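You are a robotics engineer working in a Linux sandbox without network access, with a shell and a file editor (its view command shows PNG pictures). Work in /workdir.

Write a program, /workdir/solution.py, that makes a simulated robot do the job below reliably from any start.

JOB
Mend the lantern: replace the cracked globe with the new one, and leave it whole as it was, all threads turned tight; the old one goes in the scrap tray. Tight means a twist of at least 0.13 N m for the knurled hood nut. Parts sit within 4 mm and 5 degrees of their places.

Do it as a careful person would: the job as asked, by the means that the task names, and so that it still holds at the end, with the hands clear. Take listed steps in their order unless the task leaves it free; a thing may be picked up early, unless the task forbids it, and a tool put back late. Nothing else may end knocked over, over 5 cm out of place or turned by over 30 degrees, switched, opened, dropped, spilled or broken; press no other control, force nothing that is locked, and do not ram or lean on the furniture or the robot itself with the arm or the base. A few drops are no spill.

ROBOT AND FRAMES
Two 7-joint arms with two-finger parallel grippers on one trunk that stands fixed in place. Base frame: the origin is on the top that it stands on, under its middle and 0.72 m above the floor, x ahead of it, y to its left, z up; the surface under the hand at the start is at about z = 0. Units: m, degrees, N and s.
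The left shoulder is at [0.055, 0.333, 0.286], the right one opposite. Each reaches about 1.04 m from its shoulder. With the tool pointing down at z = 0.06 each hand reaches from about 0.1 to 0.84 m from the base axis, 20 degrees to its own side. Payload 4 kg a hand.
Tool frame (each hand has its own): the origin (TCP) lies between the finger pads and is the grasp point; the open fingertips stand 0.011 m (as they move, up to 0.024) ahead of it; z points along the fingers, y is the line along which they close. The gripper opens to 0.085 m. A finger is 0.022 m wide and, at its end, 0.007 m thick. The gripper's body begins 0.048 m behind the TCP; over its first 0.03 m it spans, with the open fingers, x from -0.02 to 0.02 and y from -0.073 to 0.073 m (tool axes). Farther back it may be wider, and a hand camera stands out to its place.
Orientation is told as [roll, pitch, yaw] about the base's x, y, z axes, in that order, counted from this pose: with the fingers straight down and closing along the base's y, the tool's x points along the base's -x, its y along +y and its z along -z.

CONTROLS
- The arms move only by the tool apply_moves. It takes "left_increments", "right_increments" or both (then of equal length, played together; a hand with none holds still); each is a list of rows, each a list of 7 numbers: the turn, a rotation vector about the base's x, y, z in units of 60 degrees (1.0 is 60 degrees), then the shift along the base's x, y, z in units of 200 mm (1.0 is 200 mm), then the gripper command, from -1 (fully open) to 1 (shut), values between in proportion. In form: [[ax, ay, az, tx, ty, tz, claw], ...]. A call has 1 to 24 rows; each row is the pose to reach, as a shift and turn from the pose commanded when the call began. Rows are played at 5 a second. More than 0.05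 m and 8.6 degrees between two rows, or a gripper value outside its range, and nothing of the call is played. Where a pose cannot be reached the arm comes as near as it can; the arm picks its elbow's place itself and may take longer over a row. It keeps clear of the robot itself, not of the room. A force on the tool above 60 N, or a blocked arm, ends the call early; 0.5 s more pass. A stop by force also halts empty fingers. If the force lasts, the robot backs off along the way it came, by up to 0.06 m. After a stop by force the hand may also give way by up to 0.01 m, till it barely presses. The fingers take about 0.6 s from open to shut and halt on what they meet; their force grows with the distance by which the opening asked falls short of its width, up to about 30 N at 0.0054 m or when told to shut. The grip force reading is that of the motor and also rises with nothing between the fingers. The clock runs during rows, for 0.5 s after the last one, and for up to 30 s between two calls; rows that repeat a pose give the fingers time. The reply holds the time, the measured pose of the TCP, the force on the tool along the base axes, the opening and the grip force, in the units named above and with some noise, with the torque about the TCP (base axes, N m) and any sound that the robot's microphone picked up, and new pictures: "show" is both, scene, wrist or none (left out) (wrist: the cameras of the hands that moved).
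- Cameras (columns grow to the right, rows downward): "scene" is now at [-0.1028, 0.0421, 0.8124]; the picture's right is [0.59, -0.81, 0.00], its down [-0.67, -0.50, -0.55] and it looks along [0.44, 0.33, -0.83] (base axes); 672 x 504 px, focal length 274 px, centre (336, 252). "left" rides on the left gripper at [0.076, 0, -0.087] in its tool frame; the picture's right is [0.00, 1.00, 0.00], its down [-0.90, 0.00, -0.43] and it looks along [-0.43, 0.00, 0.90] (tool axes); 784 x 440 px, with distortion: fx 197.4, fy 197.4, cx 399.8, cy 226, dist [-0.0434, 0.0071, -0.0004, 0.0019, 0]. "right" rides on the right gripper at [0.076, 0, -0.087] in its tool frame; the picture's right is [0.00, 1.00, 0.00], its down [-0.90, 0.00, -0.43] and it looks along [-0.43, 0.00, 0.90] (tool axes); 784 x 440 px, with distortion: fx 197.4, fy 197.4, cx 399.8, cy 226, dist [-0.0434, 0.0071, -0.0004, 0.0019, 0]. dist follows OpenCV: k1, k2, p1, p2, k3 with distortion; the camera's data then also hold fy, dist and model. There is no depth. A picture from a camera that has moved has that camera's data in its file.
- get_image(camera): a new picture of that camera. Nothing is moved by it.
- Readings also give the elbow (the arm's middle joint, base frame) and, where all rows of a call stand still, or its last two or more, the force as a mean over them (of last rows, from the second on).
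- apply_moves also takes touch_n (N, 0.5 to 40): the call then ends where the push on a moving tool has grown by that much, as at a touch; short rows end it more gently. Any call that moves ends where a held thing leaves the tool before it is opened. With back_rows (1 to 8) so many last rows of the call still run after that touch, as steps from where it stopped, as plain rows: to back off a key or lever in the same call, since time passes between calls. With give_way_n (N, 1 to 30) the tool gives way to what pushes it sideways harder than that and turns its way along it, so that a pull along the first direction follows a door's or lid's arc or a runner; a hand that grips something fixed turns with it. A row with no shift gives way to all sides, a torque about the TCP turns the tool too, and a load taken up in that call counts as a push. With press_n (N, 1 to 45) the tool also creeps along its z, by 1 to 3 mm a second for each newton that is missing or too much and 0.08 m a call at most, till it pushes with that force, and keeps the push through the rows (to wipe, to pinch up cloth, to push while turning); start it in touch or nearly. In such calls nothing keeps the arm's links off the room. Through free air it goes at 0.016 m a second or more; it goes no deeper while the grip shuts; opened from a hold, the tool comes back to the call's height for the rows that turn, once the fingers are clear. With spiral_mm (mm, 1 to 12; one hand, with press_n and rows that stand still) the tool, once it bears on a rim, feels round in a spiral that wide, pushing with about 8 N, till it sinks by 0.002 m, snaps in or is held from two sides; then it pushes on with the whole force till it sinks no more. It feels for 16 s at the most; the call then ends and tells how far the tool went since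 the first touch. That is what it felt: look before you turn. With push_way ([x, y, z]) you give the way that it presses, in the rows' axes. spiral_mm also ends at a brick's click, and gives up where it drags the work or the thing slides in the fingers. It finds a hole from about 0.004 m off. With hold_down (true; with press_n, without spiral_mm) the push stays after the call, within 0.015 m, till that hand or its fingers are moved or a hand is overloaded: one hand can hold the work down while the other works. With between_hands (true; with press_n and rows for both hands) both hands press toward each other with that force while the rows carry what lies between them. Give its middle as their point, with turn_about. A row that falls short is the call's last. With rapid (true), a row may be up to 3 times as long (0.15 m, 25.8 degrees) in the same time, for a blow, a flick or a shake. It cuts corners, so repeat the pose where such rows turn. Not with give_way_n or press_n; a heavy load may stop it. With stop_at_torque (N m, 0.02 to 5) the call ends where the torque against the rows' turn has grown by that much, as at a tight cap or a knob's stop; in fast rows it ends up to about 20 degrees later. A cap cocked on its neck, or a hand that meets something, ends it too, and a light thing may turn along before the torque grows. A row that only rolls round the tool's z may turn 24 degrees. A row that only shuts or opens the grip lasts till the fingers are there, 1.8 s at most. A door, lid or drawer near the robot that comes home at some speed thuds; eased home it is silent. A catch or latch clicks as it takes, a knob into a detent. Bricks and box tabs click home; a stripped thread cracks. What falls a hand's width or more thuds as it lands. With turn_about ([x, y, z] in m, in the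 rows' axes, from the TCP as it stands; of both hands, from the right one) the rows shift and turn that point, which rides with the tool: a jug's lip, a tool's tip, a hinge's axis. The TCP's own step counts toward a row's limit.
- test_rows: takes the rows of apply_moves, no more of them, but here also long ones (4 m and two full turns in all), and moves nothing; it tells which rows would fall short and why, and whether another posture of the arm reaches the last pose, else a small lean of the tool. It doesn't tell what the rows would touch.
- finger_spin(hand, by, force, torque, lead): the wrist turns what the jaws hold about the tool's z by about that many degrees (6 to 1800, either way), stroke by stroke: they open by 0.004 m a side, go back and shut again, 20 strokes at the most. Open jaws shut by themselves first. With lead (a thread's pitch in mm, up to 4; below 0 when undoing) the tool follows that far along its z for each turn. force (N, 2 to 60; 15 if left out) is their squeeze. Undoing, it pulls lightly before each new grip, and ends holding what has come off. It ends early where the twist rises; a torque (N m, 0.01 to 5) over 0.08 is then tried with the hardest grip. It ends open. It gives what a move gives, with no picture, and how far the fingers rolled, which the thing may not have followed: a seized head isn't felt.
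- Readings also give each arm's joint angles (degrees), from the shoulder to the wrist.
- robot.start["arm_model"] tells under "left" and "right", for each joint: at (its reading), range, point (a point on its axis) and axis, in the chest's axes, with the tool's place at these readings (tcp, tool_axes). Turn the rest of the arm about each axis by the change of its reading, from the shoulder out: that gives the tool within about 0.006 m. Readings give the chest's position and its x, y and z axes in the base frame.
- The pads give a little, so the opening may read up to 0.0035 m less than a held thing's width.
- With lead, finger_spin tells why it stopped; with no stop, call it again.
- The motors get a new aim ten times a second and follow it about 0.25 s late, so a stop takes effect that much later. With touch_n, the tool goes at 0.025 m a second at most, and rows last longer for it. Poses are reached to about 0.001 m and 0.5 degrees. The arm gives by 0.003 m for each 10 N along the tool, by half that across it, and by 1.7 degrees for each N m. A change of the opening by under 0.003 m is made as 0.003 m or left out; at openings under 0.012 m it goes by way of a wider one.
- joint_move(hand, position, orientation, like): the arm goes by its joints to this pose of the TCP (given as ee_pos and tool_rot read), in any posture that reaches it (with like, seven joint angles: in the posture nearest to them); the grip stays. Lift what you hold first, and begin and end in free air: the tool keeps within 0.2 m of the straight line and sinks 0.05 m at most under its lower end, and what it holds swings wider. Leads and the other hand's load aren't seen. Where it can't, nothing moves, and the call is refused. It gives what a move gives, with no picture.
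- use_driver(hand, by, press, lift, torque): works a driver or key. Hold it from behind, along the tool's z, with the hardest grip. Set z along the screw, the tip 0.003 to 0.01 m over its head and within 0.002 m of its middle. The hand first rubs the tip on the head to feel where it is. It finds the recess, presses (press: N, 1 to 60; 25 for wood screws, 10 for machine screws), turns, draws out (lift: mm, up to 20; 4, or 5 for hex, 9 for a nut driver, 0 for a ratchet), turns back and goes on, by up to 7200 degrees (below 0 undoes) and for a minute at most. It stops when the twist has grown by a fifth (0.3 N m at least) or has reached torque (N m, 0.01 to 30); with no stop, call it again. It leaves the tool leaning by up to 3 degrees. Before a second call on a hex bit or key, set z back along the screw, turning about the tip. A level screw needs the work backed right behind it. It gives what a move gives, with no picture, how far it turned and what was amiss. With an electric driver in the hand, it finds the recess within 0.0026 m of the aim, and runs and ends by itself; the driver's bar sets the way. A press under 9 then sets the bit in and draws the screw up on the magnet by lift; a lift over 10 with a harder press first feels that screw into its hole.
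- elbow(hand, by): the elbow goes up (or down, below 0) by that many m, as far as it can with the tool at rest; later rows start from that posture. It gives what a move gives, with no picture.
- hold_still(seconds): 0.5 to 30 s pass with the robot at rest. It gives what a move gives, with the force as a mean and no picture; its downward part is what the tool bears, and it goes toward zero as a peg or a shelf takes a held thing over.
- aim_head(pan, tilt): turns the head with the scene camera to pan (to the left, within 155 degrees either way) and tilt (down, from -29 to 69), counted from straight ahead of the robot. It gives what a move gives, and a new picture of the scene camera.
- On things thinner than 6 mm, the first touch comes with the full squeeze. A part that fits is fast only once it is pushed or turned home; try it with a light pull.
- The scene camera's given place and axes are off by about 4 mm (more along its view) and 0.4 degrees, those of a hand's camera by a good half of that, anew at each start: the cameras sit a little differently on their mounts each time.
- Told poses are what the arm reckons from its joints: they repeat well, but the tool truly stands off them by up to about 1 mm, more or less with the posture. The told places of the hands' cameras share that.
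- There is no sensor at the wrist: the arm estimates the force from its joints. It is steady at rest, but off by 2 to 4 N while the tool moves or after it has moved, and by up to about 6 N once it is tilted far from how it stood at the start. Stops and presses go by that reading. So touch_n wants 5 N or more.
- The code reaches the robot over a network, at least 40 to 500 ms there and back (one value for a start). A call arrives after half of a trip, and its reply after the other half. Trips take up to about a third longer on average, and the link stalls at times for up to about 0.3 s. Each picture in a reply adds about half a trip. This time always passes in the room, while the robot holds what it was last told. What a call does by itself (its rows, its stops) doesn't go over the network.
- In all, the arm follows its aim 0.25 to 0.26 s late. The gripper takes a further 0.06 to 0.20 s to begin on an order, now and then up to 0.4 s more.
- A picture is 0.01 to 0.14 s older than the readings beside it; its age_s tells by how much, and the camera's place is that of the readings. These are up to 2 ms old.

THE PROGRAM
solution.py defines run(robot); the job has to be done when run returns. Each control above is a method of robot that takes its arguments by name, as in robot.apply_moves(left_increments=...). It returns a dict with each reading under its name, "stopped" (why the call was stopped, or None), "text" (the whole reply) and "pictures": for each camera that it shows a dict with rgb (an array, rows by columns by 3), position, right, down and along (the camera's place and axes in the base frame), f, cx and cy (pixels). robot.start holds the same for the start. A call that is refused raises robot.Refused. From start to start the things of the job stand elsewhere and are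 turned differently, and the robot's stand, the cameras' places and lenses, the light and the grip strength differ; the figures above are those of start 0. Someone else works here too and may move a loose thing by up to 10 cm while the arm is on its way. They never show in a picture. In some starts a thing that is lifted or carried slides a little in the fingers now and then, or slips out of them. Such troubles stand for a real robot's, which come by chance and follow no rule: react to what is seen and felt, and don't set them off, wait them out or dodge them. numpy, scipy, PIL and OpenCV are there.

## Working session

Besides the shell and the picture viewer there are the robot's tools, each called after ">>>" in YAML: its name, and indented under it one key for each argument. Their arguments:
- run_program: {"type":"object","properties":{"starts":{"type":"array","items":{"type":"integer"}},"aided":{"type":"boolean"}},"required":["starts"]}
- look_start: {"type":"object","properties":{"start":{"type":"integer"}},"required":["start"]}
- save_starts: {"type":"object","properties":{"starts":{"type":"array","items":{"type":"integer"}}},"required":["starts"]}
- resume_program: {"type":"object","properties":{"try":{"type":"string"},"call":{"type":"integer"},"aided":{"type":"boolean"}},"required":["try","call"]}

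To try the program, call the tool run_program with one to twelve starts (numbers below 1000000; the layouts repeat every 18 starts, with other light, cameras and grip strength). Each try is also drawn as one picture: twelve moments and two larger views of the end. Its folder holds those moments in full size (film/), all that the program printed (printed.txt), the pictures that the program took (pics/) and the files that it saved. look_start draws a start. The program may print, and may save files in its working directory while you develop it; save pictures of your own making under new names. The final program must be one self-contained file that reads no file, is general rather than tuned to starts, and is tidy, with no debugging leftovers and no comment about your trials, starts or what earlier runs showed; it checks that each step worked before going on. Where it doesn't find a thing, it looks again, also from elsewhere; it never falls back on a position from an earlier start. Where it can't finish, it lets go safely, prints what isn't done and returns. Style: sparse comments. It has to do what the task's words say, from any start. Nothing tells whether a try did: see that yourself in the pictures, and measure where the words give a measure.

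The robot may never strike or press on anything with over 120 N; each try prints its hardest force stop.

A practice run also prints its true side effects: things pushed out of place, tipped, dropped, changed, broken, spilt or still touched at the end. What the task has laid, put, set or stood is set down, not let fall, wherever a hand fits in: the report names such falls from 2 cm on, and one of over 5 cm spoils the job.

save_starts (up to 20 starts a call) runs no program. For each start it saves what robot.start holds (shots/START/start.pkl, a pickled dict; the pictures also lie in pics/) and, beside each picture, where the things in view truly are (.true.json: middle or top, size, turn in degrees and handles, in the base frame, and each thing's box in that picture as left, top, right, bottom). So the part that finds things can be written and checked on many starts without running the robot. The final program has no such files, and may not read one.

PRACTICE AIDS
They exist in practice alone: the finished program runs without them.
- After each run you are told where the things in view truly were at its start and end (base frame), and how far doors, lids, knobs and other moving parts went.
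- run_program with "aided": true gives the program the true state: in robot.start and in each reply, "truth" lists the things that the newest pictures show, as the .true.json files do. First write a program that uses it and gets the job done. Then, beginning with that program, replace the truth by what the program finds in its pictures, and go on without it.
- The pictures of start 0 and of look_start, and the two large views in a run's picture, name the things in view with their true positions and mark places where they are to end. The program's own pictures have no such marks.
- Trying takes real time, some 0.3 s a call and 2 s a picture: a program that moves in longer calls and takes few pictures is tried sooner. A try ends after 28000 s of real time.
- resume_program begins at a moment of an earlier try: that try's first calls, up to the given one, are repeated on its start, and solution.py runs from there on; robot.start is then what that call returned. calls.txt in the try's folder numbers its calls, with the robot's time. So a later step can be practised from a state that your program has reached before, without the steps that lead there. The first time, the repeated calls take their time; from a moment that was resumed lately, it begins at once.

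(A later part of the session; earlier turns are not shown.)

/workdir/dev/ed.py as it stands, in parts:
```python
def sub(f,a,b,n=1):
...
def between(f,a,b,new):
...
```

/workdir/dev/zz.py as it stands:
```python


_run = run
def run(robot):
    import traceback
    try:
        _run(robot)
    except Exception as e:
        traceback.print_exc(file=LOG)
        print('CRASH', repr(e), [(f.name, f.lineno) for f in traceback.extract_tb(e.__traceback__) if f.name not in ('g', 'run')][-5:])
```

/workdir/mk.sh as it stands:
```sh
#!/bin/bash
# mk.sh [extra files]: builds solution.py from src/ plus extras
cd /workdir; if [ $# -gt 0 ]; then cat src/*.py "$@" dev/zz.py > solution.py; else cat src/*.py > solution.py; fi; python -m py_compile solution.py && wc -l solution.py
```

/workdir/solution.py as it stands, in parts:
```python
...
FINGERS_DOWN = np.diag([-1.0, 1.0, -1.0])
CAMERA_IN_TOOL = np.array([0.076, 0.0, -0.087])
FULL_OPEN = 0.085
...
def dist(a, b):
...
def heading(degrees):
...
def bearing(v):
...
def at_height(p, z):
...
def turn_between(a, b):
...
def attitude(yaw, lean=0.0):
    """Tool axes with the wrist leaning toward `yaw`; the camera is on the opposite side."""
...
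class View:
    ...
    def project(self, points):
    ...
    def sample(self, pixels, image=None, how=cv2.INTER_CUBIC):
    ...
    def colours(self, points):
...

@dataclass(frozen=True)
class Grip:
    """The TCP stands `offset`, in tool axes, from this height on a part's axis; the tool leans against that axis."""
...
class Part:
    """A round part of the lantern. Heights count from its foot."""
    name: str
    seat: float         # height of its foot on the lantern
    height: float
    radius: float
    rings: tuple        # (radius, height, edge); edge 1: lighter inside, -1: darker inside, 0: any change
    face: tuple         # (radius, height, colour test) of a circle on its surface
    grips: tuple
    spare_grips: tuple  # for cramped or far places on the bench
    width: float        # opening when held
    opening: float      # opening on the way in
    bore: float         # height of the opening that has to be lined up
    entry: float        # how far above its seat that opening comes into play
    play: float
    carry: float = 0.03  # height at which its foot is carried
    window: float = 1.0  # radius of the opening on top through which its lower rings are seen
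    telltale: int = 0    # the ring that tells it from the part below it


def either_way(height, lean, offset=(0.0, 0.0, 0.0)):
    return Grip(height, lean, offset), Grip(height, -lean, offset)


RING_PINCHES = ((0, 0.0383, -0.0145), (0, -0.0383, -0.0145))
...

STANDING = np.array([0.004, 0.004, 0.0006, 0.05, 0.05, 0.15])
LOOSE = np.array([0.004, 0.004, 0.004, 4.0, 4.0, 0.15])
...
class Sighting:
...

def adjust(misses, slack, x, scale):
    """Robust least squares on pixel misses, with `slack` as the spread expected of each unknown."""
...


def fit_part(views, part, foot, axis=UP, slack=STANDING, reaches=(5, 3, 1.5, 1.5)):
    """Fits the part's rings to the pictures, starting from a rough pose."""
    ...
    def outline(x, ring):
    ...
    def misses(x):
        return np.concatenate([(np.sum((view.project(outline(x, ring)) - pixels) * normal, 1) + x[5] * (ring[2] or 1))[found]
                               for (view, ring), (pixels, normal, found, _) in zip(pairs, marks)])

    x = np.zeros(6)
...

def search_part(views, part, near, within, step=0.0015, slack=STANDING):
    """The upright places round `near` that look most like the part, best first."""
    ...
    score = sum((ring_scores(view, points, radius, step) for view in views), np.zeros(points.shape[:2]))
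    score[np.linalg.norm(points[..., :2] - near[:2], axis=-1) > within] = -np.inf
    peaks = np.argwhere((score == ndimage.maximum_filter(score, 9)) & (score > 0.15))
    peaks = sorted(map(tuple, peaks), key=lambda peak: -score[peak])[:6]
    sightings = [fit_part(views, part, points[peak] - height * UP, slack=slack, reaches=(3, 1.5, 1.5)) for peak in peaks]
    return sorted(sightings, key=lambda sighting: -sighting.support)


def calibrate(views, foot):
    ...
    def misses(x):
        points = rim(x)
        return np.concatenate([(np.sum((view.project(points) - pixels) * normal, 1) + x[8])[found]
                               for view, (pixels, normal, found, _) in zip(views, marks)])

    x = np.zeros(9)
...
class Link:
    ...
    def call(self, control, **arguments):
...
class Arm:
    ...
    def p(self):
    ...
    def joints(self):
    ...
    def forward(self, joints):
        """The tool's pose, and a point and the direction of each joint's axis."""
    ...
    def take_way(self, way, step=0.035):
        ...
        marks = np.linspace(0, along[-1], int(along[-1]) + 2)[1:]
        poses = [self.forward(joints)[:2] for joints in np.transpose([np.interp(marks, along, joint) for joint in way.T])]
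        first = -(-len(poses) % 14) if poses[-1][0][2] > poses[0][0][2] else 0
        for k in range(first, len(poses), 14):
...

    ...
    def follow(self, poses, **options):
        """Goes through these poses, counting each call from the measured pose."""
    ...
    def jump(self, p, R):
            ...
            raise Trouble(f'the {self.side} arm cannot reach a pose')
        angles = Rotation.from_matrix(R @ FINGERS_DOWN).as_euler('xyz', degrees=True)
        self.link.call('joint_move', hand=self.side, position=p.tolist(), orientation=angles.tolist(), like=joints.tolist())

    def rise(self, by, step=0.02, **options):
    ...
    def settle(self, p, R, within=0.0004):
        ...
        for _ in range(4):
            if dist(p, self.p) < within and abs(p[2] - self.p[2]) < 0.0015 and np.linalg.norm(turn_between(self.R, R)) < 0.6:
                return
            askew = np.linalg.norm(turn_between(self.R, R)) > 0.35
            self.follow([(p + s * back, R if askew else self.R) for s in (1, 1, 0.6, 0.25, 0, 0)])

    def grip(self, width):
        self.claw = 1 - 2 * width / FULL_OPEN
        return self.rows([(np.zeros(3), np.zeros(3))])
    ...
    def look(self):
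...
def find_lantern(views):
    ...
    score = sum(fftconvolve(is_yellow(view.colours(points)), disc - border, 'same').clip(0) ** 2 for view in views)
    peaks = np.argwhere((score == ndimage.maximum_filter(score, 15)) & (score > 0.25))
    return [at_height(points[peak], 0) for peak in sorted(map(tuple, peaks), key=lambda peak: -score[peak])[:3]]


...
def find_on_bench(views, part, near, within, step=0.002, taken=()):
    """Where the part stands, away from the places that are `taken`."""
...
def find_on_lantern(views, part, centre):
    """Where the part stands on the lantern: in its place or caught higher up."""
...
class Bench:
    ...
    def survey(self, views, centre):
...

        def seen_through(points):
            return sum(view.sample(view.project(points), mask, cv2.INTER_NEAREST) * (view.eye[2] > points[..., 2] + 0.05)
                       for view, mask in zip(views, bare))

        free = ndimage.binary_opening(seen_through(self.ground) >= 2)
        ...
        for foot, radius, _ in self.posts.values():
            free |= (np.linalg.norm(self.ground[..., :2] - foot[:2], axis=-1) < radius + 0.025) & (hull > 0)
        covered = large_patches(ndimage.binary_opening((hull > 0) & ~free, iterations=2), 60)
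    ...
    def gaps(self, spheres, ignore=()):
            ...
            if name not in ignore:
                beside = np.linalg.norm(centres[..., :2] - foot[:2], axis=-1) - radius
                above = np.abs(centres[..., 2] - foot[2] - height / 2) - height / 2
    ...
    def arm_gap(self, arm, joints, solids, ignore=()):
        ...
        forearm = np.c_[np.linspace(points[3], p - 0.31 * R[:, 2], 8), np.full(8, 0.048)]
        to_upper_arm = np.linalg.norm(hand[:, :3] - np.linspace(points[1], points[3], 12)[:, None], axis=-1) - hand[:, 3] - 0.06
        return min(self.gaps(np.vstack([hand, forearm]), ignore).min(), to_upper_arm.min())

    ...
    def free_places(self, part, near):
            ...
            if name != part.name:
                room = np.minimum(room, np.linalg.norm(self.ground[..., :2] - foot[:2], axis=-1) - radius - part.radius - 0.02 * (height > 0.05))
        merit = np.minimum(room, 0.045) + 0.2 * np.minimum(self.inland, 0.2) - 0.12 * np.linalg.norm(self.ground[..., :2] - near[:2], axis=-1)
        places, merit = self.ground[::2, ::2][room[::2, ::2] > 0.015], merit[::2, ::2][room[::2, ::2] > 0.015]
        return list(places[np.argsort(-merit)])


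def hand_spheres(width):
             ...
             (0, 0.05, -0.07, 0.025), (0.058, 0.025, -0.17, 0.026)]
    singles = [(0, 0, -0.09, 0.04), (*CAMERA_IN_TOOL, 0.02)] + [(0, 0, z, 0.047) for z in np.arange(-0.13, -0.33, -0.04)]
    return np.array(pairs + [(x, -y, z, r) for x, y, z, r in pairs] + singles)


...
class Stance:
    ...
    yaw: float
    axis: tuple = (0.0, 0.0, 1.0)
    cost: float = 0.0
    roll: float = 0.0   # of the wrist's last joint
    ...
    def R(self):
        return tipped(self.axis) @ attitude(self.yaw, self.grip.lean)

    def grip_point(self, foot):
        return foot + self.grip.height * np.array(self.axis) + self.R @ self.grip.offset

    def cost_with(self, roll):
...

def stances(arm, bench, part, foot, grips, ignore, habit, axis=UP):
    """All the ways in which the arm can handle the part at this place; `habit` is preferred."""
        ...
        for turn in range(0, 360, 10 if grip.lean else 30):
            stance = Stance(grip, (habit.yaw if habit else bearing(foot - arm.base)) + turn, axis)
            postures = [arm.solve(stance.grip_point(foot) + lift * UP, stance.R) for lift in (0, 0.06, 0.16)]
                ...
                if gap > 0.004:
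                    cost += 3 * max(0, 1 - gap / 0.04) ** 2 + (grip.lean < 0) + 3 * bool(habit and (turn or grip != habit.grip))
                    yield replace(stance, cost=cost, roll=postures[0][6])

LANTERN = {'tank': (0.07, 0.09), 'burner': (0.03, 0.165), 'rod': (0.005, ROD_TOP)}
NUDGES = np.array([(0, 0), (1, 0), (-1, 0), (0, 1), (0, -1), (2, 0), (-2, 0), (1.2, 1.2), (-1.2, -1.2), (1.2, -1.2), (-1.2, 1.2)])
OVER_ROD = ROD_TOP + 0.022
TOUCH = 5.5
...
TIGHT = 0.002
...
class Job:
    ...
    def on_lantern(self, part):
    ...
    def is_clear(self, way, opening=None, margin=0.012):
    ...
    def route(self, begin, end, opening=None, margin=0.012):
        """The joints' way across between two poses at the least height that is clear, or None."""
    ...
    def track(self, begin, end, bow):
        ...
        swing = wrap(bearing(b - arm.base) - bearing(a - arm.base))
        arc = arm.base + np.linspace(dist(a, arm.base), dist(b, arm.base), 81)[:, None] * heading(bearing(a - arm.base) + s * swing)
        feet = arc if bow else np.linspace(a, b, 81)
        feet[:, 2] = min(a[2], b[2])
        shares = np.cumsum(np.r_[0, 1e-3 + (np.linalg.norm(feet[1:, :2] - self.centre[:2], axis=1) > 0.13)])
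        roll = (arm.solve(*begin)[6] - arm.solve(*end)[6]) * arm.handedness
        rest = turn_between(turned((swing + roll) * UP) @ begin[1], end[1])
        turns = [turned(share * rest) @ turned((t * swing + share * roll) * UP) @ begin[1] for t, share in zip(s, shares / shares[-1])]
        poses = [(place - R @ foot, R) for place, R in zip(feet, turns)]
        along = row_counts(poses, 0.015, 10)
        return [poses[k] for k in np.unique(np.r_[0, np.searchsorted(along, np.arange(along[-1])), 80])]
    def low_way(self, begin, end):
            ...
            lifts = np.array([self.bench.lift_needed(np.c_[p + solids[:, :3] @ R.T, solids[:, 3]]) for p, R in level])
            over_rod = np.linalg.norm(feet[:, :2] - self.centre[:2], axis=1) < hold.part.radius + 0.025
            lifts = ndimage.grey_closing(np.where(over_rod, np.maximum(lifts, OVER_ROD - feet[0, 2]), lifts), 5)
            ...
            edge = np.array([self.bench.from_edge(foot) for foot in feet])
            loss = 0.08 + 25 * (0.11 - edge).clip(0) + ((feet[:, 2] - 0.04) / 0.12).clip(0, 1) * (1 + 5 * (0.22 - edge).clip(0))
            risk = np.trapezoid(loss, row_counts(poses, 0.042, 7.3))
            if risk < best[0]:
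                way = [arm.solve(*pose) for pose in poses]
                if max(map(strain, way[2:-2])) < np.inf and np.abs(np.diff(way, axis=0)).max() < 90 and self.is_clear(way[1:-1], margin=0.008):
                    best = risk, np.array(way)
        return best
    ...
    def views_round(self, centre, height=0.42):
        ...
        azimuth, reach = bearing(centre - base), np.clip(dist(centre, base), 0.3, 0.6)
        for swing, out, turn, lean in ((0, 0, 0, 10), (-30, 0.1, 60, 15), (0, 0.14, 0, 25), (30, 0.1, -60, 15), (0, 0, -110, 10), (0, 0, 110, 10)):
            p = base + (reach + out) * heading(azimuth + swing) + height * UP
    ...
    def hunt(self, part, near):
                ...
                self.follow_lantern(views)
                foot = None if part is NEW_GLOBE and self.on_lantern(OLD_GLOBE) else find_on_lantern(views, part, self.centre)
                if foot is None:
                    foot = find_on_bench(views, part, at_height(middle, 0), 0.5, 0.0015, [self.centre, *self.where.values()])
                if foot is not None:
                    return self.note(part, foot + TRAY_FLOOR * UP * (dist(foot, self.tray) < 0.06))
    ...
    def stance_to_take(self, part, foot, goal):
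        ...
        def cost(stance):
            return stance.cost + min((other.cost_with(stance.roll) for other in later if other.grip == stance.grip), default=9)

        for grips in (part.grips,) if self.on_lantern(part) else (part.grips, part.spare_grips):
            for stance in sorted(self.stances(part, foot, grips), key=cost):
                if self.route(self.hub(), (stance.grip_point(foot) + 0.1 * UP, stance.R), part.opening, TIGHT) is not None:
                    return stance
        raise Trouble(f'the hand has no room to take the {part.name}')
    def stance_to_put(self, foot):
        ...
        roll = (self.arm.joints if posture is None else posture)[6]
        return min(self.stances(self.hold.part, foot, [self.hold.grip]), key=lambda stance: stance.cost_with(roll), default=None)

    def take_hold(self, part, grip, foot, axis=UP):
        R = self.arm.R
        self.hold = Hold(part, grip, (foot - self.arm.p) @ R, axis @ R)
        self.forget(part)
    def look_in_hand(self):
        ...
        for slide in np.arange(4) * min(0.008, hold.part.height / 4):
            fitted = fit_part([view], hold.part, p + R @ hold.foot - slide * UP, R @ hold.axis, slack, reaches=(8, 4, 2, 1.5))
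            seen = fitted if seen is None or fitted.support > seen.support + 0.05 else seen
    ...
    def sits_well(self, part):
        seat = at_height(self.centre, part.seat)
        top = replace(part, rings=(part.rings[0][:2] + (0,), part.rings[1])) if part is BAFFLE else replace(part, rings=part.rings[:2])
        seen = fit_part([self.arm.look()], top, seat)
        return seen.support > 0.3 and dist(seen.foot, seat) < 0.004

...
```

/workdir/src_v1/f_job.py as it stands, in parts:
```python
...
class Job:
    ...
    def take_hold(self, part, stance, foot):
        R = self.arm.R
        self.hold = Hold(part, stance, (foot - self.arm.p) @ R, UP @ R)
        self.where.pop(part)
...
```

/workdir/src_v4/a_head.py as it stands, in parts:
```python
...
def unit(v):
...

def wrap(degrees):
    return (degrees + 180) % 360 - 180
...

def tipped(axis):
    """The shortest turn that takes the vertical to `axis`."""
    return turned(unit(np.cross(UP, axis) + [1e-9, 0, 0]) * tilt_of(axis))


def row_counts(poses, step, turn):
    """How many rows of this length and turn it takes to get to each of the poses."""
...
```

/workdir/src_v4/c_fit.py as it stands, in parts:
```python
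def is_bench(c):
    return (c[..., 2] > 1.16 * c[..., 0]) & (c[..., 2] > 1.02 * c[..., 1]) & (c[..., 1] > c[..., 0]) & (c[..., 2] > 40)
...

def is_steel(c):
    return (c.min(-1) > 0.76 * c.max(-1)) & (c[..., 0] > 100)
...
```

View /workdir/runs/028_start95/film.png

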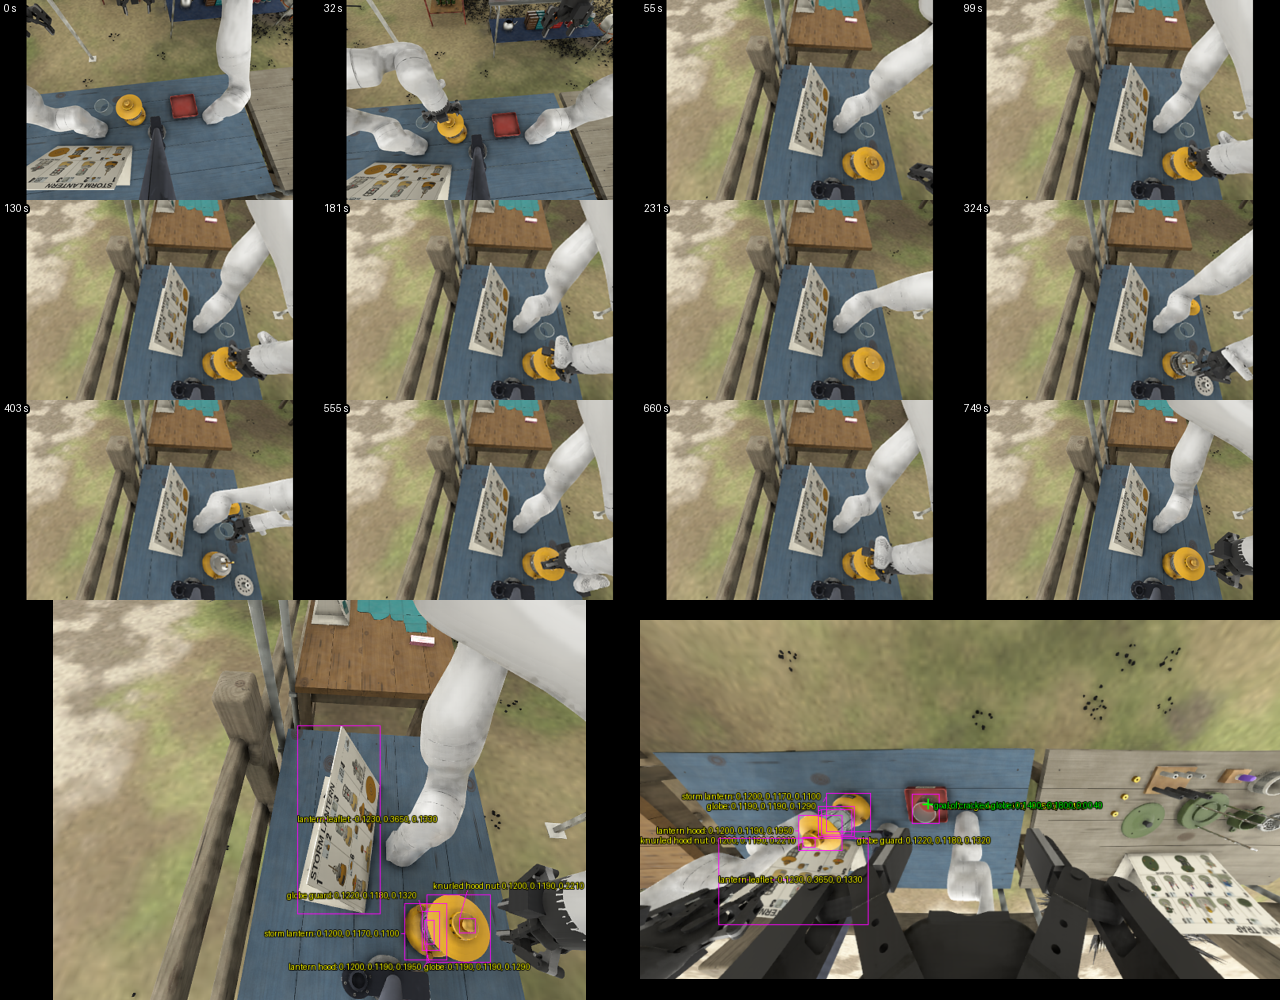

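```bash
cd /workdir; python dev/lg.py 028_start93 224 236 | cut -c1-220; cat dev/lg.py
```

```text
#224 [531] apply l p=[750.6,406.7,132.5] r=[0.1,35.2,-101.9] F=[0.3,-2.8,3.2] w=25.3 q=[16,61,21,50,18,67,-91]
#225 [531] sight(globe guard,[715.2,423.0,0.0],0.0200) -> [715.1,423.0,0.0]
#225 [531] close_in(globe guard,St(258,35,1),0.0400) -> True
#226 [535] apply l p=[750.2,406.7,93.0] r=[0.0,35.2,-101.9] F=[0.6,-3.9,2.4] w=25.3 q=[16,64,22,52,18,64,-93]
#226 [535] feel_down(0.0396,0) -> None
#227 [536] apply l p=[750.2,406.7,93.3] r=[0.1,35.2,-101.9] F=[0.0,-3.5,3.0] w=14.7 q=[16,64,22,52,18,64,-93]
#227 [536] pick(globe guard,[254.7,281.7,90.0]) -> None
   #228 T globe guard [0.715, 0.423, 0.062] yaw -114.0 tilt 0
#228 [538] apply l p=[750.8,406.5,113.1] r=[0.1,35.2,-101.8] F=[-0.7,-2.7,1.3] w=14.7 q=[16,62,22,51,18,65,-92]
   #229 T globe guard [0.714, 0.423, 0.072] yaw -114.0 tilt 0
#229 [539] apply l p=[750.5,406.8,122.9] r=[0.1,35.2,-101.9] F=[0.3,-3.8,-0.4] w=14.7 q=[16,62,22,51,18,66,-91]
   #230 T globe guard [0.732, 0.385, 0.043] yaw -122.0 tilt 1
#230 [541] apply l p=[621.5,364.0,154.2] r=[0.5,35.1,-107.6] F=[0.8,-3.0,-0.1] w=6.8 q=[29,42,24,88,25,50,-100] stopped in row 4 (left hand): the held thing left the tool
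TROUBLE the globe guard slipped out of the hand
   #231 T globe guard [0.734, 0.387, 0.042] yaw -123.0 tilt 0
#231 [542] apply l p=[621.4,363.8,154.3] r=[0.6,35.1,-107.7] F=[1.3,-2.9,1.3] w=24.9 q=[29,42,23,88,25,50,-100]
#232 [546] apply l p=[621.3,363.6,300.3] r=[0.6,35.0,-107.6] F=[0.6,-3.0,1.1] w=24.9 q=[28,32,23,76,24,69,-89]
#233 [547] apply l p=[621.4,363.6,300.0] r=[0.6,35.1,-107.6] F=[0.6,-3.0,1.1] w=60.7 q=[28,32,23,76,24,69,-89]
#233 [547] back_away(globe guard) -> None
#234 [550] apply l p=[589.3,384.0,341.0] r=[-0.3,10.1,-174.4] F=[0.2,1.2,1.7] w=60.7 q=[-6,23,0,72,0,75,0]
#236 [554] apply l p=[635.6,71.3,338.4] r=[0.2,15.2,-143.8] F=[0.8,-1.2,3.0] w=60.7 q=[34,42,8,41,8,90,-64]
import sys,re
run,a,b=sys.argv[1],int(sys.argv[2]),int(sys.argv[3]); n=0
for l in open(f'/workdir/runs/{run}/log.txt'):
    m=re.match(r'\s*#(\d+)',l)
    if m: n=int(m.group(1))
    if a<=n<=b and not (len(sys.argv)>4 and re.match(r'#\d+ \[\d+\] (apply|elbow|finge|joint)',l)): print(re.sub(r' Tz=\S+','',l.rstrip())[:190])
```

```bash
cd /workdir && ./mk.sh && (python -m pyflakes solution.py || true) 2>&1 | head; python - <<'E'
import ast,re,collections
s=open('solution.py').read()
t=ast.parse(s)
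names=[n.name for n in ast.walk(t) if isinstance(n,(ast.FunctionDef,ast.ClassDef))]
names+=[x.id for n in t.body if isinstance(n,ast.Assign) for x in n.targets if isinstance(x,ast.Name)]
for n in names:
    if len(re.findall(r'\b'+n+r'\b',s))<2: print('unused',n)
L=s.split('\n')
print(sum(len(l)>120 for l in L), max(map(len,L)))
for i,l in enumerate(L):
    if len(l)>120: print(i+1,len(l),l.strip()[:60])
E
which black ruff yapf autopep8
```

```text
1485 solution.py
python3.13: No module named pyflakes
28 147
136 126 return (c[..., 2] < 0.5 * c[..., 0]) & (c[..., 1] > 0.66 * c
140 126 return (c[..., 2] < 0.68 * c[..., 0]) & (c[..., 1] > 0.62 * 
189 123 NUT = Part('hood nut', seat=0.213, height=0.0165, radius=0.0
192 137 HOOD = Part('hood', seat=0.177, height=0.036, radius=0.064, 
290 125 return np.concatenate([(np.sum((view.project(outline(x, ring
324 121 sightings = [fit_part(views, part, points[peak] - height * U
457 122 poses = [self.forward(joints)[:2] for joints in np.transpose
508 124 self.link.call('joint_move', hand=self.side, position=p.toli
529 125 if dist(p, self.p) < within and abs(p[2] - self.p[2]) < 0.00
635 121 return sum(view.sample(view.project(points), mask, cv2.INTER
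675 128 to_upper_arm = np.linalg.norm(hand[:, :3] - np.linspace(poin
694 145 room = np.minimum(room, np.linalg.norm(self.ground[..., :2] 
695 142 merit = np.minimum(room, 0.045) + 0.2 * np.minimum(self.inla
704 121 singles = [(0, 0, -0.09, 0.04), (*CAMERA_IN_TOOL, 0.02)] + [
749 128 cost += 3 * max(0, 1 - gap / 0.04) ** 2 + (grip.lean < 0) + 
754 130 NUDGES = np.array([(0, 0), (1, 0), (-1, 0), (0, 1), (0, -1),
857 132 arc = arm.base + np.linspace(dist(a, arm.base), dist(b, arm.
863 135 turns = [turned(share * rest) @ turned((t * swing + share * 
886 128 loss = 0.08 + 25 * (0.11 - edge).clip(0) + ((feet[:, 2] - 0.
890 143 if max(map(strain, way[2:-2])) < np.inf and np.abs(np.diff(w
974 147 for swing, out, turn, lean in ((0, 0, 0, 10), (-30, 0.1, 60,
1060 126 foot = None if part is NEW_GLOBE and self.on_lantern(OLD_GLO
1062 125 foot = find_on_bench(views, part, at_height(middle, 0), 0.5,
1114 127 return stance.cost + min((other.cost_with(stance.roll) for o
1118 123 if self.route(self.hub(), (stance.grip_point(foot) + 0.1 * U
1125 129 return min(self.stances(self.hold.part, foot, [self.hold.gri
1139 126 fitted = fit_part([view], hold.part, p + R @ hold.foot - sli
1292 135 top = replace(part, rings=(part.rings[0][:2] + (0,), part.riwhich: no black in (/usr/local/sbin:/usr/local/bin:/usr/sbin:/usr/bin:/sbin:/bin)
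which: no ruff in (/usr/local/sbin:/usr/local/bin:/usr/sbin:/usr/bin:/sbin:/bin)
which: no yapf in (/usr/local/sbin:/usr/local/bin:/usr/sbin:/usr/bin:/sbin:/bin)
which: no autopep8 in (/usr/local/sbin:/usr/local/bin:/usr/sbin:/usr/bin:/sbin:/bin)
```

```bash
cd /workdir && cat dev/ed.py && python - <<'E'
exec(open('/workdir/dev/ed.py').read())
# helpers
sub(h,'''def wrap(degrees):''','''def dists(points, place):
    return np.linalg.norm(points[..., :2] - place[:2], axis=-1)


def wrap(degrees):''')
sub(h,'''def tipped(axis):
    """The shortest turn that takes the vertical to `axis`."""
    return turned(unit(np.cross(UP, axis) + [1e-9, 0, 0]) * tilt_of(axis))


''','')
between(b,'def is_bench(c):','def is_steel(c):','''def is_bench(colours):
    red, green, blue = np.moveaxis(colours, -1, 0)
    return (blue > 1.16 * red) & (blue > 1.02 * green) & (green > red) & (blue > 40)


def is_yellow(colours):
    red, green, blue = np.moveaxis(colours, -1, 0)
    return (blue < 0.5 * red) & (green > 0.66 * red) & (green < 0.92 * red) & (red > 140)


def is_brass(colours):
    red, green, blue = np.moveaxis(colours, -1, 0)
    return (blue < 0.68 * red) & (green > 0.62 * red) & (green < 0.97 * red) & (red > 60)


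def is_red(colours):
    red, green, blue = np.moveaxis(colours, -1, 0)
    return (red > 1.6 * green) & (red > 1.5 * blue) & (red > 50)


''') if 'def is_bench' in open(b).read() else print('is_bench not in b')
E
grep -n "def is_bench" src/*.py; git diff --stat 2>/dev/null | tail -1; grep -n "tipped" dev/*.py | head
```

```text
def sub(f,a,b,n=1):
    s=open(f).read(); assert s.count(a)>=1,(f,a); open(f,'w').write(s.replace(a,b) if n==0 else s.replace(a,b,n))
def between(f,a,b,new):
    s=open(f).read(); i=s.index(a); k=s.index(b,i) if b else len(s); open(f,'w').write(s[:i]+new+s[k:])
c='src/c_fit.py'; e='src/e_bench.py'; j='src/f_job.py'; h='src/a_head.py'; d='src/d_arm.py'; b='src/b_view.py'
is_bench not in b
src/c_fit.py:1:def is_bench(c):
```

```bash
cd /workdir && python - <<'E'
exec(open('/workdir/dev/ed.py').read())
between(c,'def is_bench(c):','@dataclass(frozen=True)\nclass Grip','''def is_bench(colours):
    red, green, blue = np.moveaxis(colours, -1, 0)
    return (blue > 1.16 * red) & (blue > 1.02 * green) & (green > red) & (blue > 40)


def is_yellow(colours):
    red, green, blue = np.moveaxis(colours, -1, 0)
    return (blue < 0.5 * red) & (green > 0.66 * red) & (green < 0.92 * red) & (red > 140)


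def is_brass(colours):
    red, green, blue = np.moveaxis(colours, -1, 0)
    return (blue < 0.68 * red) & (green > 0.62 * red) & (green < 0.97 * red) & (red > 60)


def is_red(colours):
    red, green, blue = np.moveaxis(colours, -1, 0)
    return (red > 1.6 * green) & (red > 1.5 * blue) & (red > 50)


def is_steel(colours):
    return (colours.min(-1) > 0.76 * colours.max(-1)) & (colours[..., 0] > 100)


def is_glass(colours):
    red, _, blue = np.moveaxis(colours, -1, 0)
    return (blue > 0.57 * red) & (blue > 40)


''')
between(c,"NUT = Part('hood nut'","STANDING = np","""NUT = Part(
    'hood nut', seat=0.213, height=0.0165, radius=0.012,
    rings=((0.012, 0.0108, 1),), face=(0.006, 0.014, is_brass),
    grips=(Grip(0.026),), spare_grips=either_way(0.0065, 25, (0, 0, -0.0243)),
    width=0.023, opening=0.045, bore=0.0, entry=0.008, play=0.001)
HOOD = Part(
    'hood', seat=0.177, height=0.036, radius=0.064,
    rings=((0.064, 0.001, 0), (0.0037, 0.036, -1)), face=(0.05, 0.008, is_brass),
    grips=(Grip(0.0445),), spare_grips=either_way(0.025, 28, (0, 0, -0.021)),
    width=0.0517, opening=0.072, bore=0.035, entry=0.01, play=0.001)
BAFFLE = Part(
    'heat baffle', seat=0.173, height=0.036, radius=0.045,
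    rings=((0.045, 0.003, 1), (0.0125, 0.036, 1), (0.0057, 0.036, -1)), face=(0.037, 0.004, is_steel),
    grips=(Grip(0.0415),), spare_grips=either_way(0.019, 28, (0, 0, -0.0243)),
    width=0.0239, opening=0.048, bore=0.003, entry=0.047, play=0.001, telltale=1)
GUARD = Part(
    'globe guard', seat=0.09, height=0.083, radius=0.047,
    rings=((0.0467, 0.0825, 1), (0.0335, 0.083, -1), (0.0436, 0.0, -1)), face=(0.04, 0.083, is_steel),
    grips=tuple(Grip(0.081, 35, pinch) for pinch in RING_PINCHES),
    spare_grips=tuple(Grip(0.081, lean, pinch) for pinch in RING_PINCHES for lean in (0, -30)),
    width=0.0157, opening=0.025, bore=0.0, entry=0.082, play=0.002, window=0.031)
OLD_GLOBE = Part(
    'cracked globe', seat=0.09, height=0.078, radius=0.0405,
    rings=((0.0405, 0.078, 1), (0.0375, 0.078, -1), (0.0375, 0.0, -1)), face=(0.039, 0.078, is_glass),
    grips=either_way(0.065, 35), spare_grips=(Grip(0.065), Grip(0.065, 55)),
    width=0.08, opening=FULL_OPEN, bore=0.0, entry=0.012, play=0.002, carry=0.045)
NEW_GLOBE = replace(OLD_GLOBE, name='new globe', face=(0.02, 0.03, is_glass))
PLATE = replace(OLD_GLOBE, name='globe plate', height=0.0, rings=((0.05, 0.0, 0),), face=(0.043, 0.0, is_glass))

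# How far a fit may stray: in x, y and z, in its two tilts, and in the edges' bias in pixels.
""")
between(c,'    seat: float  ','\n\ndef either_way','''    seat: float          # height of its foot on the lantern
    height: float
    radius: float
    rings: tuple         # (radius, height, edge); edge 1: lighter inside, -1: darker inside, 0: any change
    face: tuple          # (radius, height, colour test) of a circle on its surface
    grips: tuple
    spare_grips: tuple   # for cramped or far places on the bench
    width: float         # opening when held
    opening: float       # opening on the way in
    bore: float          # height of the opening that has to be lined up
    entry: float         # how far above its seat that opening comes into play
    play: float
    carry: float = 0.03  # height at which its foot is carried
    window: float = 1.0  # radius of the opening on top through which its lower rings are seen
    telltale: int = 0    # the ring that tells it from the part below it
''')
sub(c,'''        return np.concatenate([(np.sum((view.project(outline(x, ring)) - pixels) * normal, 1) + x[5] * (ring[2] or 1))[found]
                               for (view, ring), (pixels, normal, found, _) in zip(pairs, marks)])
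''','''        return np.concatenate([off_edge(view, outline(x, ring), mark) + x[5] * (ring[2] or 1)
                               for (view, ring), mark in zip(pairs, marks)])
''')
sub(c,'''        return np.concatenate([(np.sum((view.project(points) - pixels) * normal, 1) + x[8])[found]
                               for view, (pixels, normal, found, _) in zip(views, marks)])
''','''        return np.concatenate([off_edge(view, points, mark) + x[8] for view, mark in zip(views, marks)])
''')
sub(c,'''def adjust(misses''','''def off_edge(view, points, traced):
    """By how many pixels the points lie outside a traced edge, where it was found."""
    pixels, normal, found, _ = traced
    return np.sum((view.project(points) - pixels) * normal, 1)[found]


def adjust(misses''')
sub(c,"score[np.linalg.norm(points[..., :2] - near[:2], axis=-1) > within]","score[dists(points, near) > within]")
sub(c,'''    peaks = np.argwhere((score == ndimage.maximum_filter(score, 9)) & (score > 0.15))
    peaks = sorted(map(tuple, peaks), key=lambda peak: -score[peak])[:6]
    sightings = [fit_part(views, part, points[peak] - height * UP, slack=slack, reaches=(3, 1.5, 1.5)) for peak in peaks]
''','''    feet = [points[peak] - height * UP for peak in peaks(score, 9, 0.15)[:6]]
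    sightings = [fit_part(views, part, foot, slack=slack, reaches=(3, 1.5, 1.5)) for foot in feet]
''')
sub(c,'''def search_part(''','''def peaks(score, size, least):
    found = np.argwhere((score == ndimage.maximum_filter(score, size)) & (score > least))
    return sorted(map(tuple, found), key=lambda peak: -score[peak])


def search_part(''')
sub(e,'''    peaks = np.argwhere((score == ndimage.maximum_filter(score, 15)) & (score > 0.25))
    return [at_height(points[peak], 0) for peak in sorted(map(tuple, peaks), key=lambda peak: -score[peak])[:3]]
''','''    return [at_height(points[peak], 0) for peak in peaks(score, 15, 0.25)[:3]]
''')
# arm
sub(d,'''        poses = [self.forward(joints)[:2] for joints in np.transpose([np.interp(marks, along, joint) for joint in way.T])]
''','''        postures = np.transpose([np.interp(marks, along, joint) for joint in way.T])
        poses = [self.forward(joints)[:2] for joints in postures]
''')
sub(d,'''        angles = Rotation.from_matrix(R @ FINGERS_DOWN).as_euler('xyz', degrees=True)
        self.link.call('joint_move', hand=self.side, position=p.tolist(), orientation=angles.tolist(), like=joints.tolist())
''','''        angles = Rotation.from_matrix(R @ FINGERS_DOWN).as_euler('xyz', degrees=True).tolist()
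        self.link.call('joint_move', hand=self.side, position=p.tolist(), orientation=angles, like=joints.tolist())
''')
sub(d,'''            if dist(p, self.p) < within and abs(p[2] - self.p[2]) < 0.0015 and np.linalg.norm(turn_between(self.R, R)) < 0.6:
                return
            askew = np.linalg.norm(turn_between(self.R, R)) > 0.35
            self.follow([(p + s * back, R if askew else self.R) for s in (1, 1, 0.6, 0.25, 0, 0)])
''','''            askew = np.linalg.norm(turn_between(self.R, R))
            if dist(p, self.p) < within and abs(p[2] - self.p[2]) < 0.0015 and askew < 0.6:
                return
            self.follow([(p + s * back, R if askew > 0.35 else self.R) for s in (1, 1, 0.6, 0.25, 0, 0)])
''')
# bench
sub(e,'''            return sum(view.sample(view.project(points), mask, cv2.INTER_NEAREST) * (view.eye[2] > points[..., 2] + 0.05)
                       for view, mask in zip(views, bare))
''','''            return sum((view.sample(view.project(points), mask, cv2.INTER_NEAREST) for view, mask in zip(views, bare)
                        if view.eye[2] > points[0, 0, 2] + 0.05), np.zeros(points.shape[:2]))
''')
sub(e,"(np.linalg.norm(self.ground[..., :2] - foot[:2], axis=-1) < radius + 0.025)","(dists(self.ground, foot) < radius + 0.025)")
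sub(e,"beside = np.linalg.norm(centres[..., :2] - foot[:2], axis=-1) - radius","beside = dists(centres, foot) - radius")
sub(e,'''        to_upper_arm = np.linalg.norm(hand[:, :3] - np.linspace(points[1], points[3], 12)[:, None], axis=-1) - hand[:, 3] - 0.06
''','''        upper_arm = np.linspace(points[1], points[3], 12)
        to_upper_arm = np.linalg.norm(hand[:, :3] - upper_arm[:, None], axis=-1) - hand[:, 3] - 0.06
''')
sub(e,"room = np.minimum(room, np.linalg.norm(self.ground[..., :2] - foot[:2], axis=-1) - radius - part.radius - 0.02 * (height > 0.05))","room = np.minimum(room, dists(self.ground, foot) - radius - part.radius - 0.02 * (height > 0.05))")
sub(e,"0.12 * np.linalg.norm(self.ground[..., :2] - near[:2], axis=-1)","0.12 * dists(self.ground, near)")
sub(e,'''        places, merit = self.ground[::2, ::2][room[::2, ::2] > 0.015], merit[::2, ::2][room[::2, ::2] > 0.015]
        return list(places[np.argsort(-merit)])
''','''        fits = room[::2, ::2] > 0.015
        return self.ground[::2, ::2][fits][np.argsort(-merit[::2, ::2][fits])]
''')
sub(e,'''    singles = [(0, 0, -0.09, 0.04), (*CAMERA_IN_TOOL, 0.02)] + [(0, 0, z, 0.047) for z in np.arange(-0.13, -0.33, -0.04)]
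    return np.array(pairs + [(x, -y, z, r) for x, y, z, r in pairs] + singles)
''','''    singles = [(0, 0, -0.09, 0.04), (*CAMERA_IN_TOOL, 0.02)]
    wrist = [(0, 0, z, 0.047) for z in np.arange(-0.13, -0.33, -0.04)]
    return np.array(pairs + [(x, -y, z, r) for x, y, z, r in pairs] + singles + wrist)
''')
sub(e,"    axis: tuple = (0.0, 0.0, 1.0)\n","")
sub(e,"return tipped(self.axis) @ attitude(self.yaw, self.grip.lean)","return attitude(self.yaw, self.grip.lean)")
sub(e,"self.grip.height * np.array(self.axis) +","self.grip.height * UP +")
sub(e,"ignore, habit, axis=UP):","ignore, habit):")
sub(e,"bearing(foot - arm.base)) + turn, axis)","bearing(foot - arm.base)) + turn)")
sub(e,'''                    cost += 3 * max(0, 1 - gap / 0.04) ** 2 + (grip.lean < 0) + 3 * bool(habit and (turn or grip != habit.grip))
''','''                    cost += 3 * max(0, 1 - gap / 0.04) ** 2 + (grip.lean < 0)
                    cost += 3 * bool(habit and (turn or grip != habit.grip))
''')
# job
sub(j,'''NUDGES = np.array([(0, 0), (1, 0), (-1, 0), (0, 1), (0, -1), (2, 0), (-2, 0), (1.2, 1.2), (-1.2, -1.2), (1.2, -1.2), (-1.2, 1.2)])
''','''NUDGES = ((0, 0), (1, 0), (-1, 0), (0, 1), (0, -1), (2, 0), (-2, 0), (1.2, 1.2), (-1.2, -1.2), (1.2, -1.2), (-1.2, 1.2))
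VIEWPOINTS = ((0, 0, 0, 10), (-30, 0.1, 60, 15), (0, 0.14, 0, 25), (30, 0.1, -60, 15), (0, 0, -110, 10), (0, 0, 110, 10))
''')
sub(j,"in ((0, 0, 0, 10), (-30, 0.1, 60, 15), (0, 0.14, 0, 25), (30, 0.1, -60, 15), (0, 0, -110, 10), (0, 0, 110, 10)):","in VIEWPOINTS:")
sub(j,'''        arc = arm.base + np.linspace(dist(a, arm.base), dist(b, arm.base), 81)[:, None] * heading(bearing(a - arm.base) + s * swing)
''','''        radii = np.linspace(dist(a, arm.base), dist(b, arm.base), 81)
        arc = arm.base + radii[:, None] * heading(bearing(a - arm.base) + s * swing)
''')
sub(j,"(np.linalg.norm(feet[1:, :2] - self.centre[:2], axis=1) > 0.13)","(dists(feet[1:], self.centre) > 0.13)")
sub(j,'''        turns = [turned(share * rest) @ turned((t * swing + share * roll) * UP) @ begin[1] for t, share in zip(s, shares / shares[-1])]
''','''        turns = [turned(share * rest) @ turned((t * swing + share * roll) * UP) @ begin[1]
                 for t, share in zip(s, shares / shares[-1])]
''')
sub(j,"np.linalg.norm(feet[:, :2] - self.centre[:2], axis=1) < hold.part.radius","dists(feet, self.centre) < hold.part.radius")
sub(j,'''            loss = 0.08 + 25 * (0.11 - edge).clip(0) + ((feet[:, 2] - 0.04) / 0.12).clip(0, 1) * (1 + 5 * (0.22 - edge).clip(0))
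''','''            fall = ((feet[:, 2] - 0.04) / 0.12).clip(0, 1)
            loss = 0.08 + 25 * (0.11 - edge).clip(0) + fall * (1 + 5 * (0.22 - edge).clip(0))
''')
sub(j,'''                if max(map(strain, way[2:-2])) < np.inf and np.abs(np.diff(way, axis=0)).max() < 90 and self.is_clear(way[1:-1], margin=0.008):
''','''                if is_sound(way) and self.is_clear(way[1:-1], margin=0.008):
''')
sub(e,'''@dataclass
class Stance:''','''def is_sound(way):
    """Whether the joints can follow this way without a leap, and at ease between its ends."""
    if any(joints is None for joints in way):
        return False
    return max(map(strain, way[2:-2])) < np.inf and np.abs(np.diff(way, axis=0)).max() < 90


@dataclass
class Stance:''')
sub(j,'''                foot = None if part is NEW_GLOBE and self.on_lantern(OLD_GLOBE) else find_on_lantern(views, part, self.centre)
                if foot is None:
                    foot = find_on_bench(views, part, at_height(middle, 0), 0.5, 0.0015, [self.centre, *self.where.values()])
''','''                seat_taken = part is NEW_GLOBE and self.on_lantern(OLD_GLOBE)
                foot = None if seat_taken else find_on_lantern(views, part, self.centre)
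                if foot is None:
                    taken = [self.centre, *self.where.values()]
                    foot = find_on_bench(views, part, at_height(middle, 0), 0.5, 0.0015, taken)
''')
sub(j,'''            return stance.cost + min((other.cost_with(stance.roll) for other in later if other.grip == stance.grip), default=9)
''','''            costs = [other.cost_with(stance.roll) for other in later if other.grip == stance.grip]
            return stance.cost + min(costs, default=9)
''')
sub(j,'''                if self.route(self.hub(), (stance.grip_point(foot) + 0.1 * UP, stance.R), part.opening, TIGHT) is not None:
''','''                above = stance.grip_point(foot) + 0.1 * UP, stance.R
                if self.route(self.hub(), above, part.opening, NARROW) is not None:
''')
sub(j,"TIGHT","NARROW",0)
sub(j,'''        return min(self.stances(self.hold.part, foot, [self.hold.grip]), key=lambda stance: stance.cost_with(roll), default=None)
''','''        options = self.stances(self.hold.part, foot, [self.hold.grip])
        return min(options, key=lambda stance: stance.cost_with(roll), default=None)
''')
sub(j,"def take_hold(self, part, grip, foot, axis=UP):","def take_hold(self, part, grip, foot):")
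sub(j,"(foot - self.arm.p) @ R, axis @ R)","(foot - self.arm.p) @ R, UP @ R)")
sub(j,"R @ hold.axis, slack, reaches=(8, 4, 2, 1.5))","R @ hold.axis, slack, (8, 4, 2, 1.5))")
sub(j,'''        top = replace(part, rings=(part.rings[0][:2] + (0,), part.rings[1])) if part is BAFFLE else replace(part, rings=part.rings[:2])
        seen = fit_part([self.arm.look()], top, seat)
''','''        rim = (*part.rings[0][:2], 0) if part is BAFFLE else part.rings[0]
        seen = fit_part([self.arm.look()], replace(part, rings=(rim, part.rings[1])), seat)
''')
E
./mk.sh && awk 'length>120{print FILENAME":"FNR": "length}' solution.py; grep -n "peaks\b" solution.py; cat dev/sim.py | head -70
```

```text
1524 solution.py
solution.py:785: 121
334:def peaks(score, size, least):
345:    feet = [points[peak] - height * UP for peak in peaks(score, 9, 0.15)[:6]]
578:    return [at_height(points[peak], 0) for peak in peaks(score, 15, 0.25)[:3]]
# offline dry run of the planning with a kinematic stand-in for the robot
exec(open('/workdir/dev/drops.py').read())
import time
class Fake:
    class Refused(Exception): pass
def setup(run):
    s=int(run.split('start')[1])%18; T=truth(s); rb=Fake(); rb.start=start(s); job=Job(rb)
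    C=at_height(T['lantern hood']['centre'],0); job.arm,idle=sorted(job.arms,key=lambda a:dist(a.base,C)); arm=job.arm
    job.bench.stand('idle hand',idle.base+[.27,0,.48],.08,.4); job.bench.stand('idle arm',idle.base,.07,.8)
    job.note_lantern(C)
    for p in (NUT,HOOD,BAFFLE,GUARD,OLD_GLOBE): job.note(p,at_height(C,p.seat))
    job.note(NEW_GLOBE,at_height(T['globe']['centre'],0)); job.note_tray(np.array(T['scrap']['top']))
    b=job.bench; b.ground,b.room,vox=pickle.load(open(f'/workdir/runs/{run}/map.pk','rb'))[:3]; b.clutter=cKDTree(vox)
    hull=np.zeros(b.room.shape,np.uint8); cv2.fillConvexPoly(hull,cv2.convexHull(np.argwhere(b.room>0)[:,::-1].astype(np.int32)),1); b.inland=ndimage.distance_transform_edt(hull)*.01
    rd=job.link.readings
    def put(p,R,w=None):
        rd[arm.side+'_ee_pos']=p; rd[arm.side+'_tool_rot']=Rotation.from_matrix(R@FINGERS_DOWN).as_euler('xyz',degrees=True)
        if w: rd[arm.side+'_grip_width']=w
    return job,put,s
def dry(run):
    job,put,s=setup(run); arm=job.arm; C=job.centre; b=job.bench; out=[]; marks=[]
    def grab(part,goal=None):
        foot=job.where[part]; st=job.stance_to_take(part,foot,goal)
        if part is NUT and foot[2]>.1: st=Stance(NUT_GRIP,bearing(C-arm.base)+180+120)
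        put(st.grip_point(foot),st.R,part.width); job.take_hold(part,st.grip,foot)
    def rec(part,end,t0,col):
        t1=time.time(); risk,way=job.low_way(job.lifted_pose(),end)
        F=np.array([(lambda p,R,*_:p+R@job.hold.foot)(*arm.forward(q)) for q in way]) if way is not None else np.zeros((0,3))
        n=row_counts([arm.forward(q)[:2] for q in way],.042,7.3)[-1] if way is not None else 0
        out.append(f"{part.name[:5]}:{risk:.1f}/n{n:.0f}/{t1-t0:.0f}s"); marks.append((F,foot,part)); job.hold=None
    for part in (NUT,HOOD,BAFFLE,GUARD,OLD_GLOBE):
        t0=time.time(); grab(part,job.tray if part is OLD_GLOBE else None); foot=job.tray if part is OLD_GLOBE else job.parking_place()
        rec(part,job.pose_over(foot,job.stance_to_put(foot)),t0,0); job.note(part,foot)
    for part in (NEW_GLOBE,GUARD,BAFFLE,HOOD,NUT):
        t0=time.time(); foot=job.where[part]; grab(part,at_height(C,part.seat))
        st=job.nut_stance() if part is NUT else job.stance_to_put(at_height(C,part.seat))
        rec(part,job.pose_for(C+OVER_ROD*UP,st),t0,1); job.note(part,at_height(C,part.seat))
    print(s,*out)
    im=np.zeros(b.room.shape+(3,)); im[...,2]=np.where(b.room>0,140,0); im=cv2.resize(im,None,fx=3.5,fy=3.5,interpolation=cv2.INTER_NEAREST)
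    px=lambda p: tuple((((np.array(p[:2])-b.ground[0,0,:2])/.01+.5)*3.5).astype(int))
    for p,r in (((0,0),.05),((.06,.33),.05),((.06,-.33),.05),(C,.064)): cv2.circle(im,px(p),int(r*350),(255,255,255),1)
    for k,(l,f,part) in enumerate(marks):
        cv2.circle(im,px(f),int(part.radius*350),(255,255,0),1)
        for a,b_ in zip(l,l[1:]): cv2.line(im,px(a),px(b_),(0,255,0) if a[2]<.06 else (255,255,0) if a[2]<.12 else (255,60,60),1)
    return im[::-1][60:-60,60:-60]
runs={}
for f in sorted(glob.glob('/workdir/runs/02[13456]*/map.pk')):
    r=f.split('/')[-2]; runs[int(r.split('start')[1])%18]=r
if sys.argv[0].endswith('sim.py'):
    want=[int(a) for a in sys.argv[1:]] or sorted(runs)
    save([dry(runs[s]) for s in want],4)
```

```bash
cd /workdir && python - <<'E'
exec(open('/workdir/dev/ed.py').read())
sub(j,'''VIEWPOINTS = ((0, 0, 0, 10), (-30, 0.1, 60, 15), (0, 0.14, 0, 25), (30, 0.1, -60, 15), (0, 0, -110, 10), (0, 0, 110, 10))
''','''VIEWPOINTS = ((0, 0, 0, 10), (-30, 0.1, 60, 15), (0, 0.14, 0, 25), (30, 0.1, -60, 15), (0, 0, -110, 10),
              (0, 0, 110, 10))
''') if False else None
E
awk 'length>120{print FNR": "$0}' solution.py
python - <<'E'
import glob,re
tot=0
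for f in sorted(glob.glob('/workdir/runs/02[35678]*/log.txt')):
    L=open(f).read().split('\n'); tot+=1
    last=None; k=0
    for i,l in enumerate(L):
        m=re.match(r'#\d+ \[(\d+)\] (pick|unscrew)\(([^,)]*)',l)
        if m: last=(int(m.group(1)),m.group(3) or 'nut(unscrew)',i); k+=1
        if 'left the tool' in l and 'apply' in l and last:
            t=int(re.search(r'\[(\d+)\]',l).group(1)); p=re.search(r'p=(\[.*?\])',l).group(1)
            p0=[x for x in L[:last[2]] if ' apply ' in x][-1]; p0=re.search(r'p=(\[.*?\])',p0).group(1)
            T=[x.strip() for x in L[i:i+12] if ' T ' in x][-1:]
            print(f.split('/')[-2],'carry',k,last[1],'dt',t-last[0],'from',p0,'at',p,re.search(r'row \d+',l).group(0),(T or [''])[0][-45:])
print(tot)
E
```

```text
785: VIEWPOINTS = ((0, 0, 0, 10), (-30, 0.1, 60, 15), (0, 0.14, 0, 25), (30, 0.1, -60, 15), (0, 0, -110, 10), (0, 0, 110, 10))
023_start38 carry 4 globe guard dt 8 from [313.5,101.7,183.6] at [508.3,103.3,319.5] row 6 be guard [0.541, 0.11, 0.042] yaw 63.0 tilt 0
023_start39 carry 5 cracked globe dt 4 from [255.8,282.0,154.7] at [256.3,281.4,258.1] row 8 
023_start41 carry 4 globe guard dt 2 from [147.9,90.8,182.7] at [148.9,90.3,205.8] row 1 
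023_start45 carry 3 heat baffle dt 3 from [212.2,-43.4,214.8] at [212.1,-43.4,270.0] row 4 
023_start47 carry 5 cracked globe dt 4 from [256.9,281.8,155.1] at [256.5,281.7,308.1] row 12 
025_start39 carry 9 hood dt 3 from [614.3,342.8,44.7] at [605.5,339.1,76.0] row 1 
025_start43 carry 7 globe guard dt 3 from [673.8,730.3,92.8] at [673.6,730.1,113.4] row 4 
025_start43 carry 7 globe guard dt 4 from [673.8,730.3,92.8] at [673.0,729.9,124.1] row 1 
025_start65 carry 3 heat baffle dt 6 from [255.3,281.7,214.9] at [255.0,282.6,234.9] row 4 antern [0.253, 0.284, 0.11] yaw -135.0 tilt 0
026_start70 carry 3 heat baffle dt 5 from [312.0,140.7,215.3] at [310.9,141.3,278.3] row 5 
026_start73 carry 9 hood dt 3 from [589.8,519.6,44.3] at [590.3,520.1,66.7] row 1 
027_start78 carry 3 heat baffle dt 5 from [382.4,213.0,214.0] at [382.1,212.8,234.5] row 4 
027_start78 carry 14 hood dt 5 from [682.5,592.2,44.2] at [603.6,494.2,74.1] row 4 
027_start95 carry 2 hood dt 12 from [119.7,117.0,221.3] at [69.6,356.3,393.9] row 13 hood [2.17, 0.734, -0.697] yaw 170.0 tilt 169
028_start107 carry 8 heat baffle dt 2 from [634.1,463.1,40.9] at [634.8,463.4,60.8] row 4 
028_start81 carry 4 globe guard dt 11 from [250.6,-35.6,182.8] at [250.6,-35.9,239.1] row 4 
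028_start93 carry 7 globe guard dt 5 from [750.2,406.7,93.3] at [621.5,364.0,154.2] row 4 guard [0.734, 0.387, 0.042] yaw -123.0 tilt 0
028_start97 carry 3 heat baffle dt 6 from [254.1,354.1,215.1] at [254.1,353.8,282.7] row 5 
028_start98 carry 10 hood nut dt 4 from [372.8,-381.5,25.9] at [331.3,-293.6,75.8] row 4 
47
```

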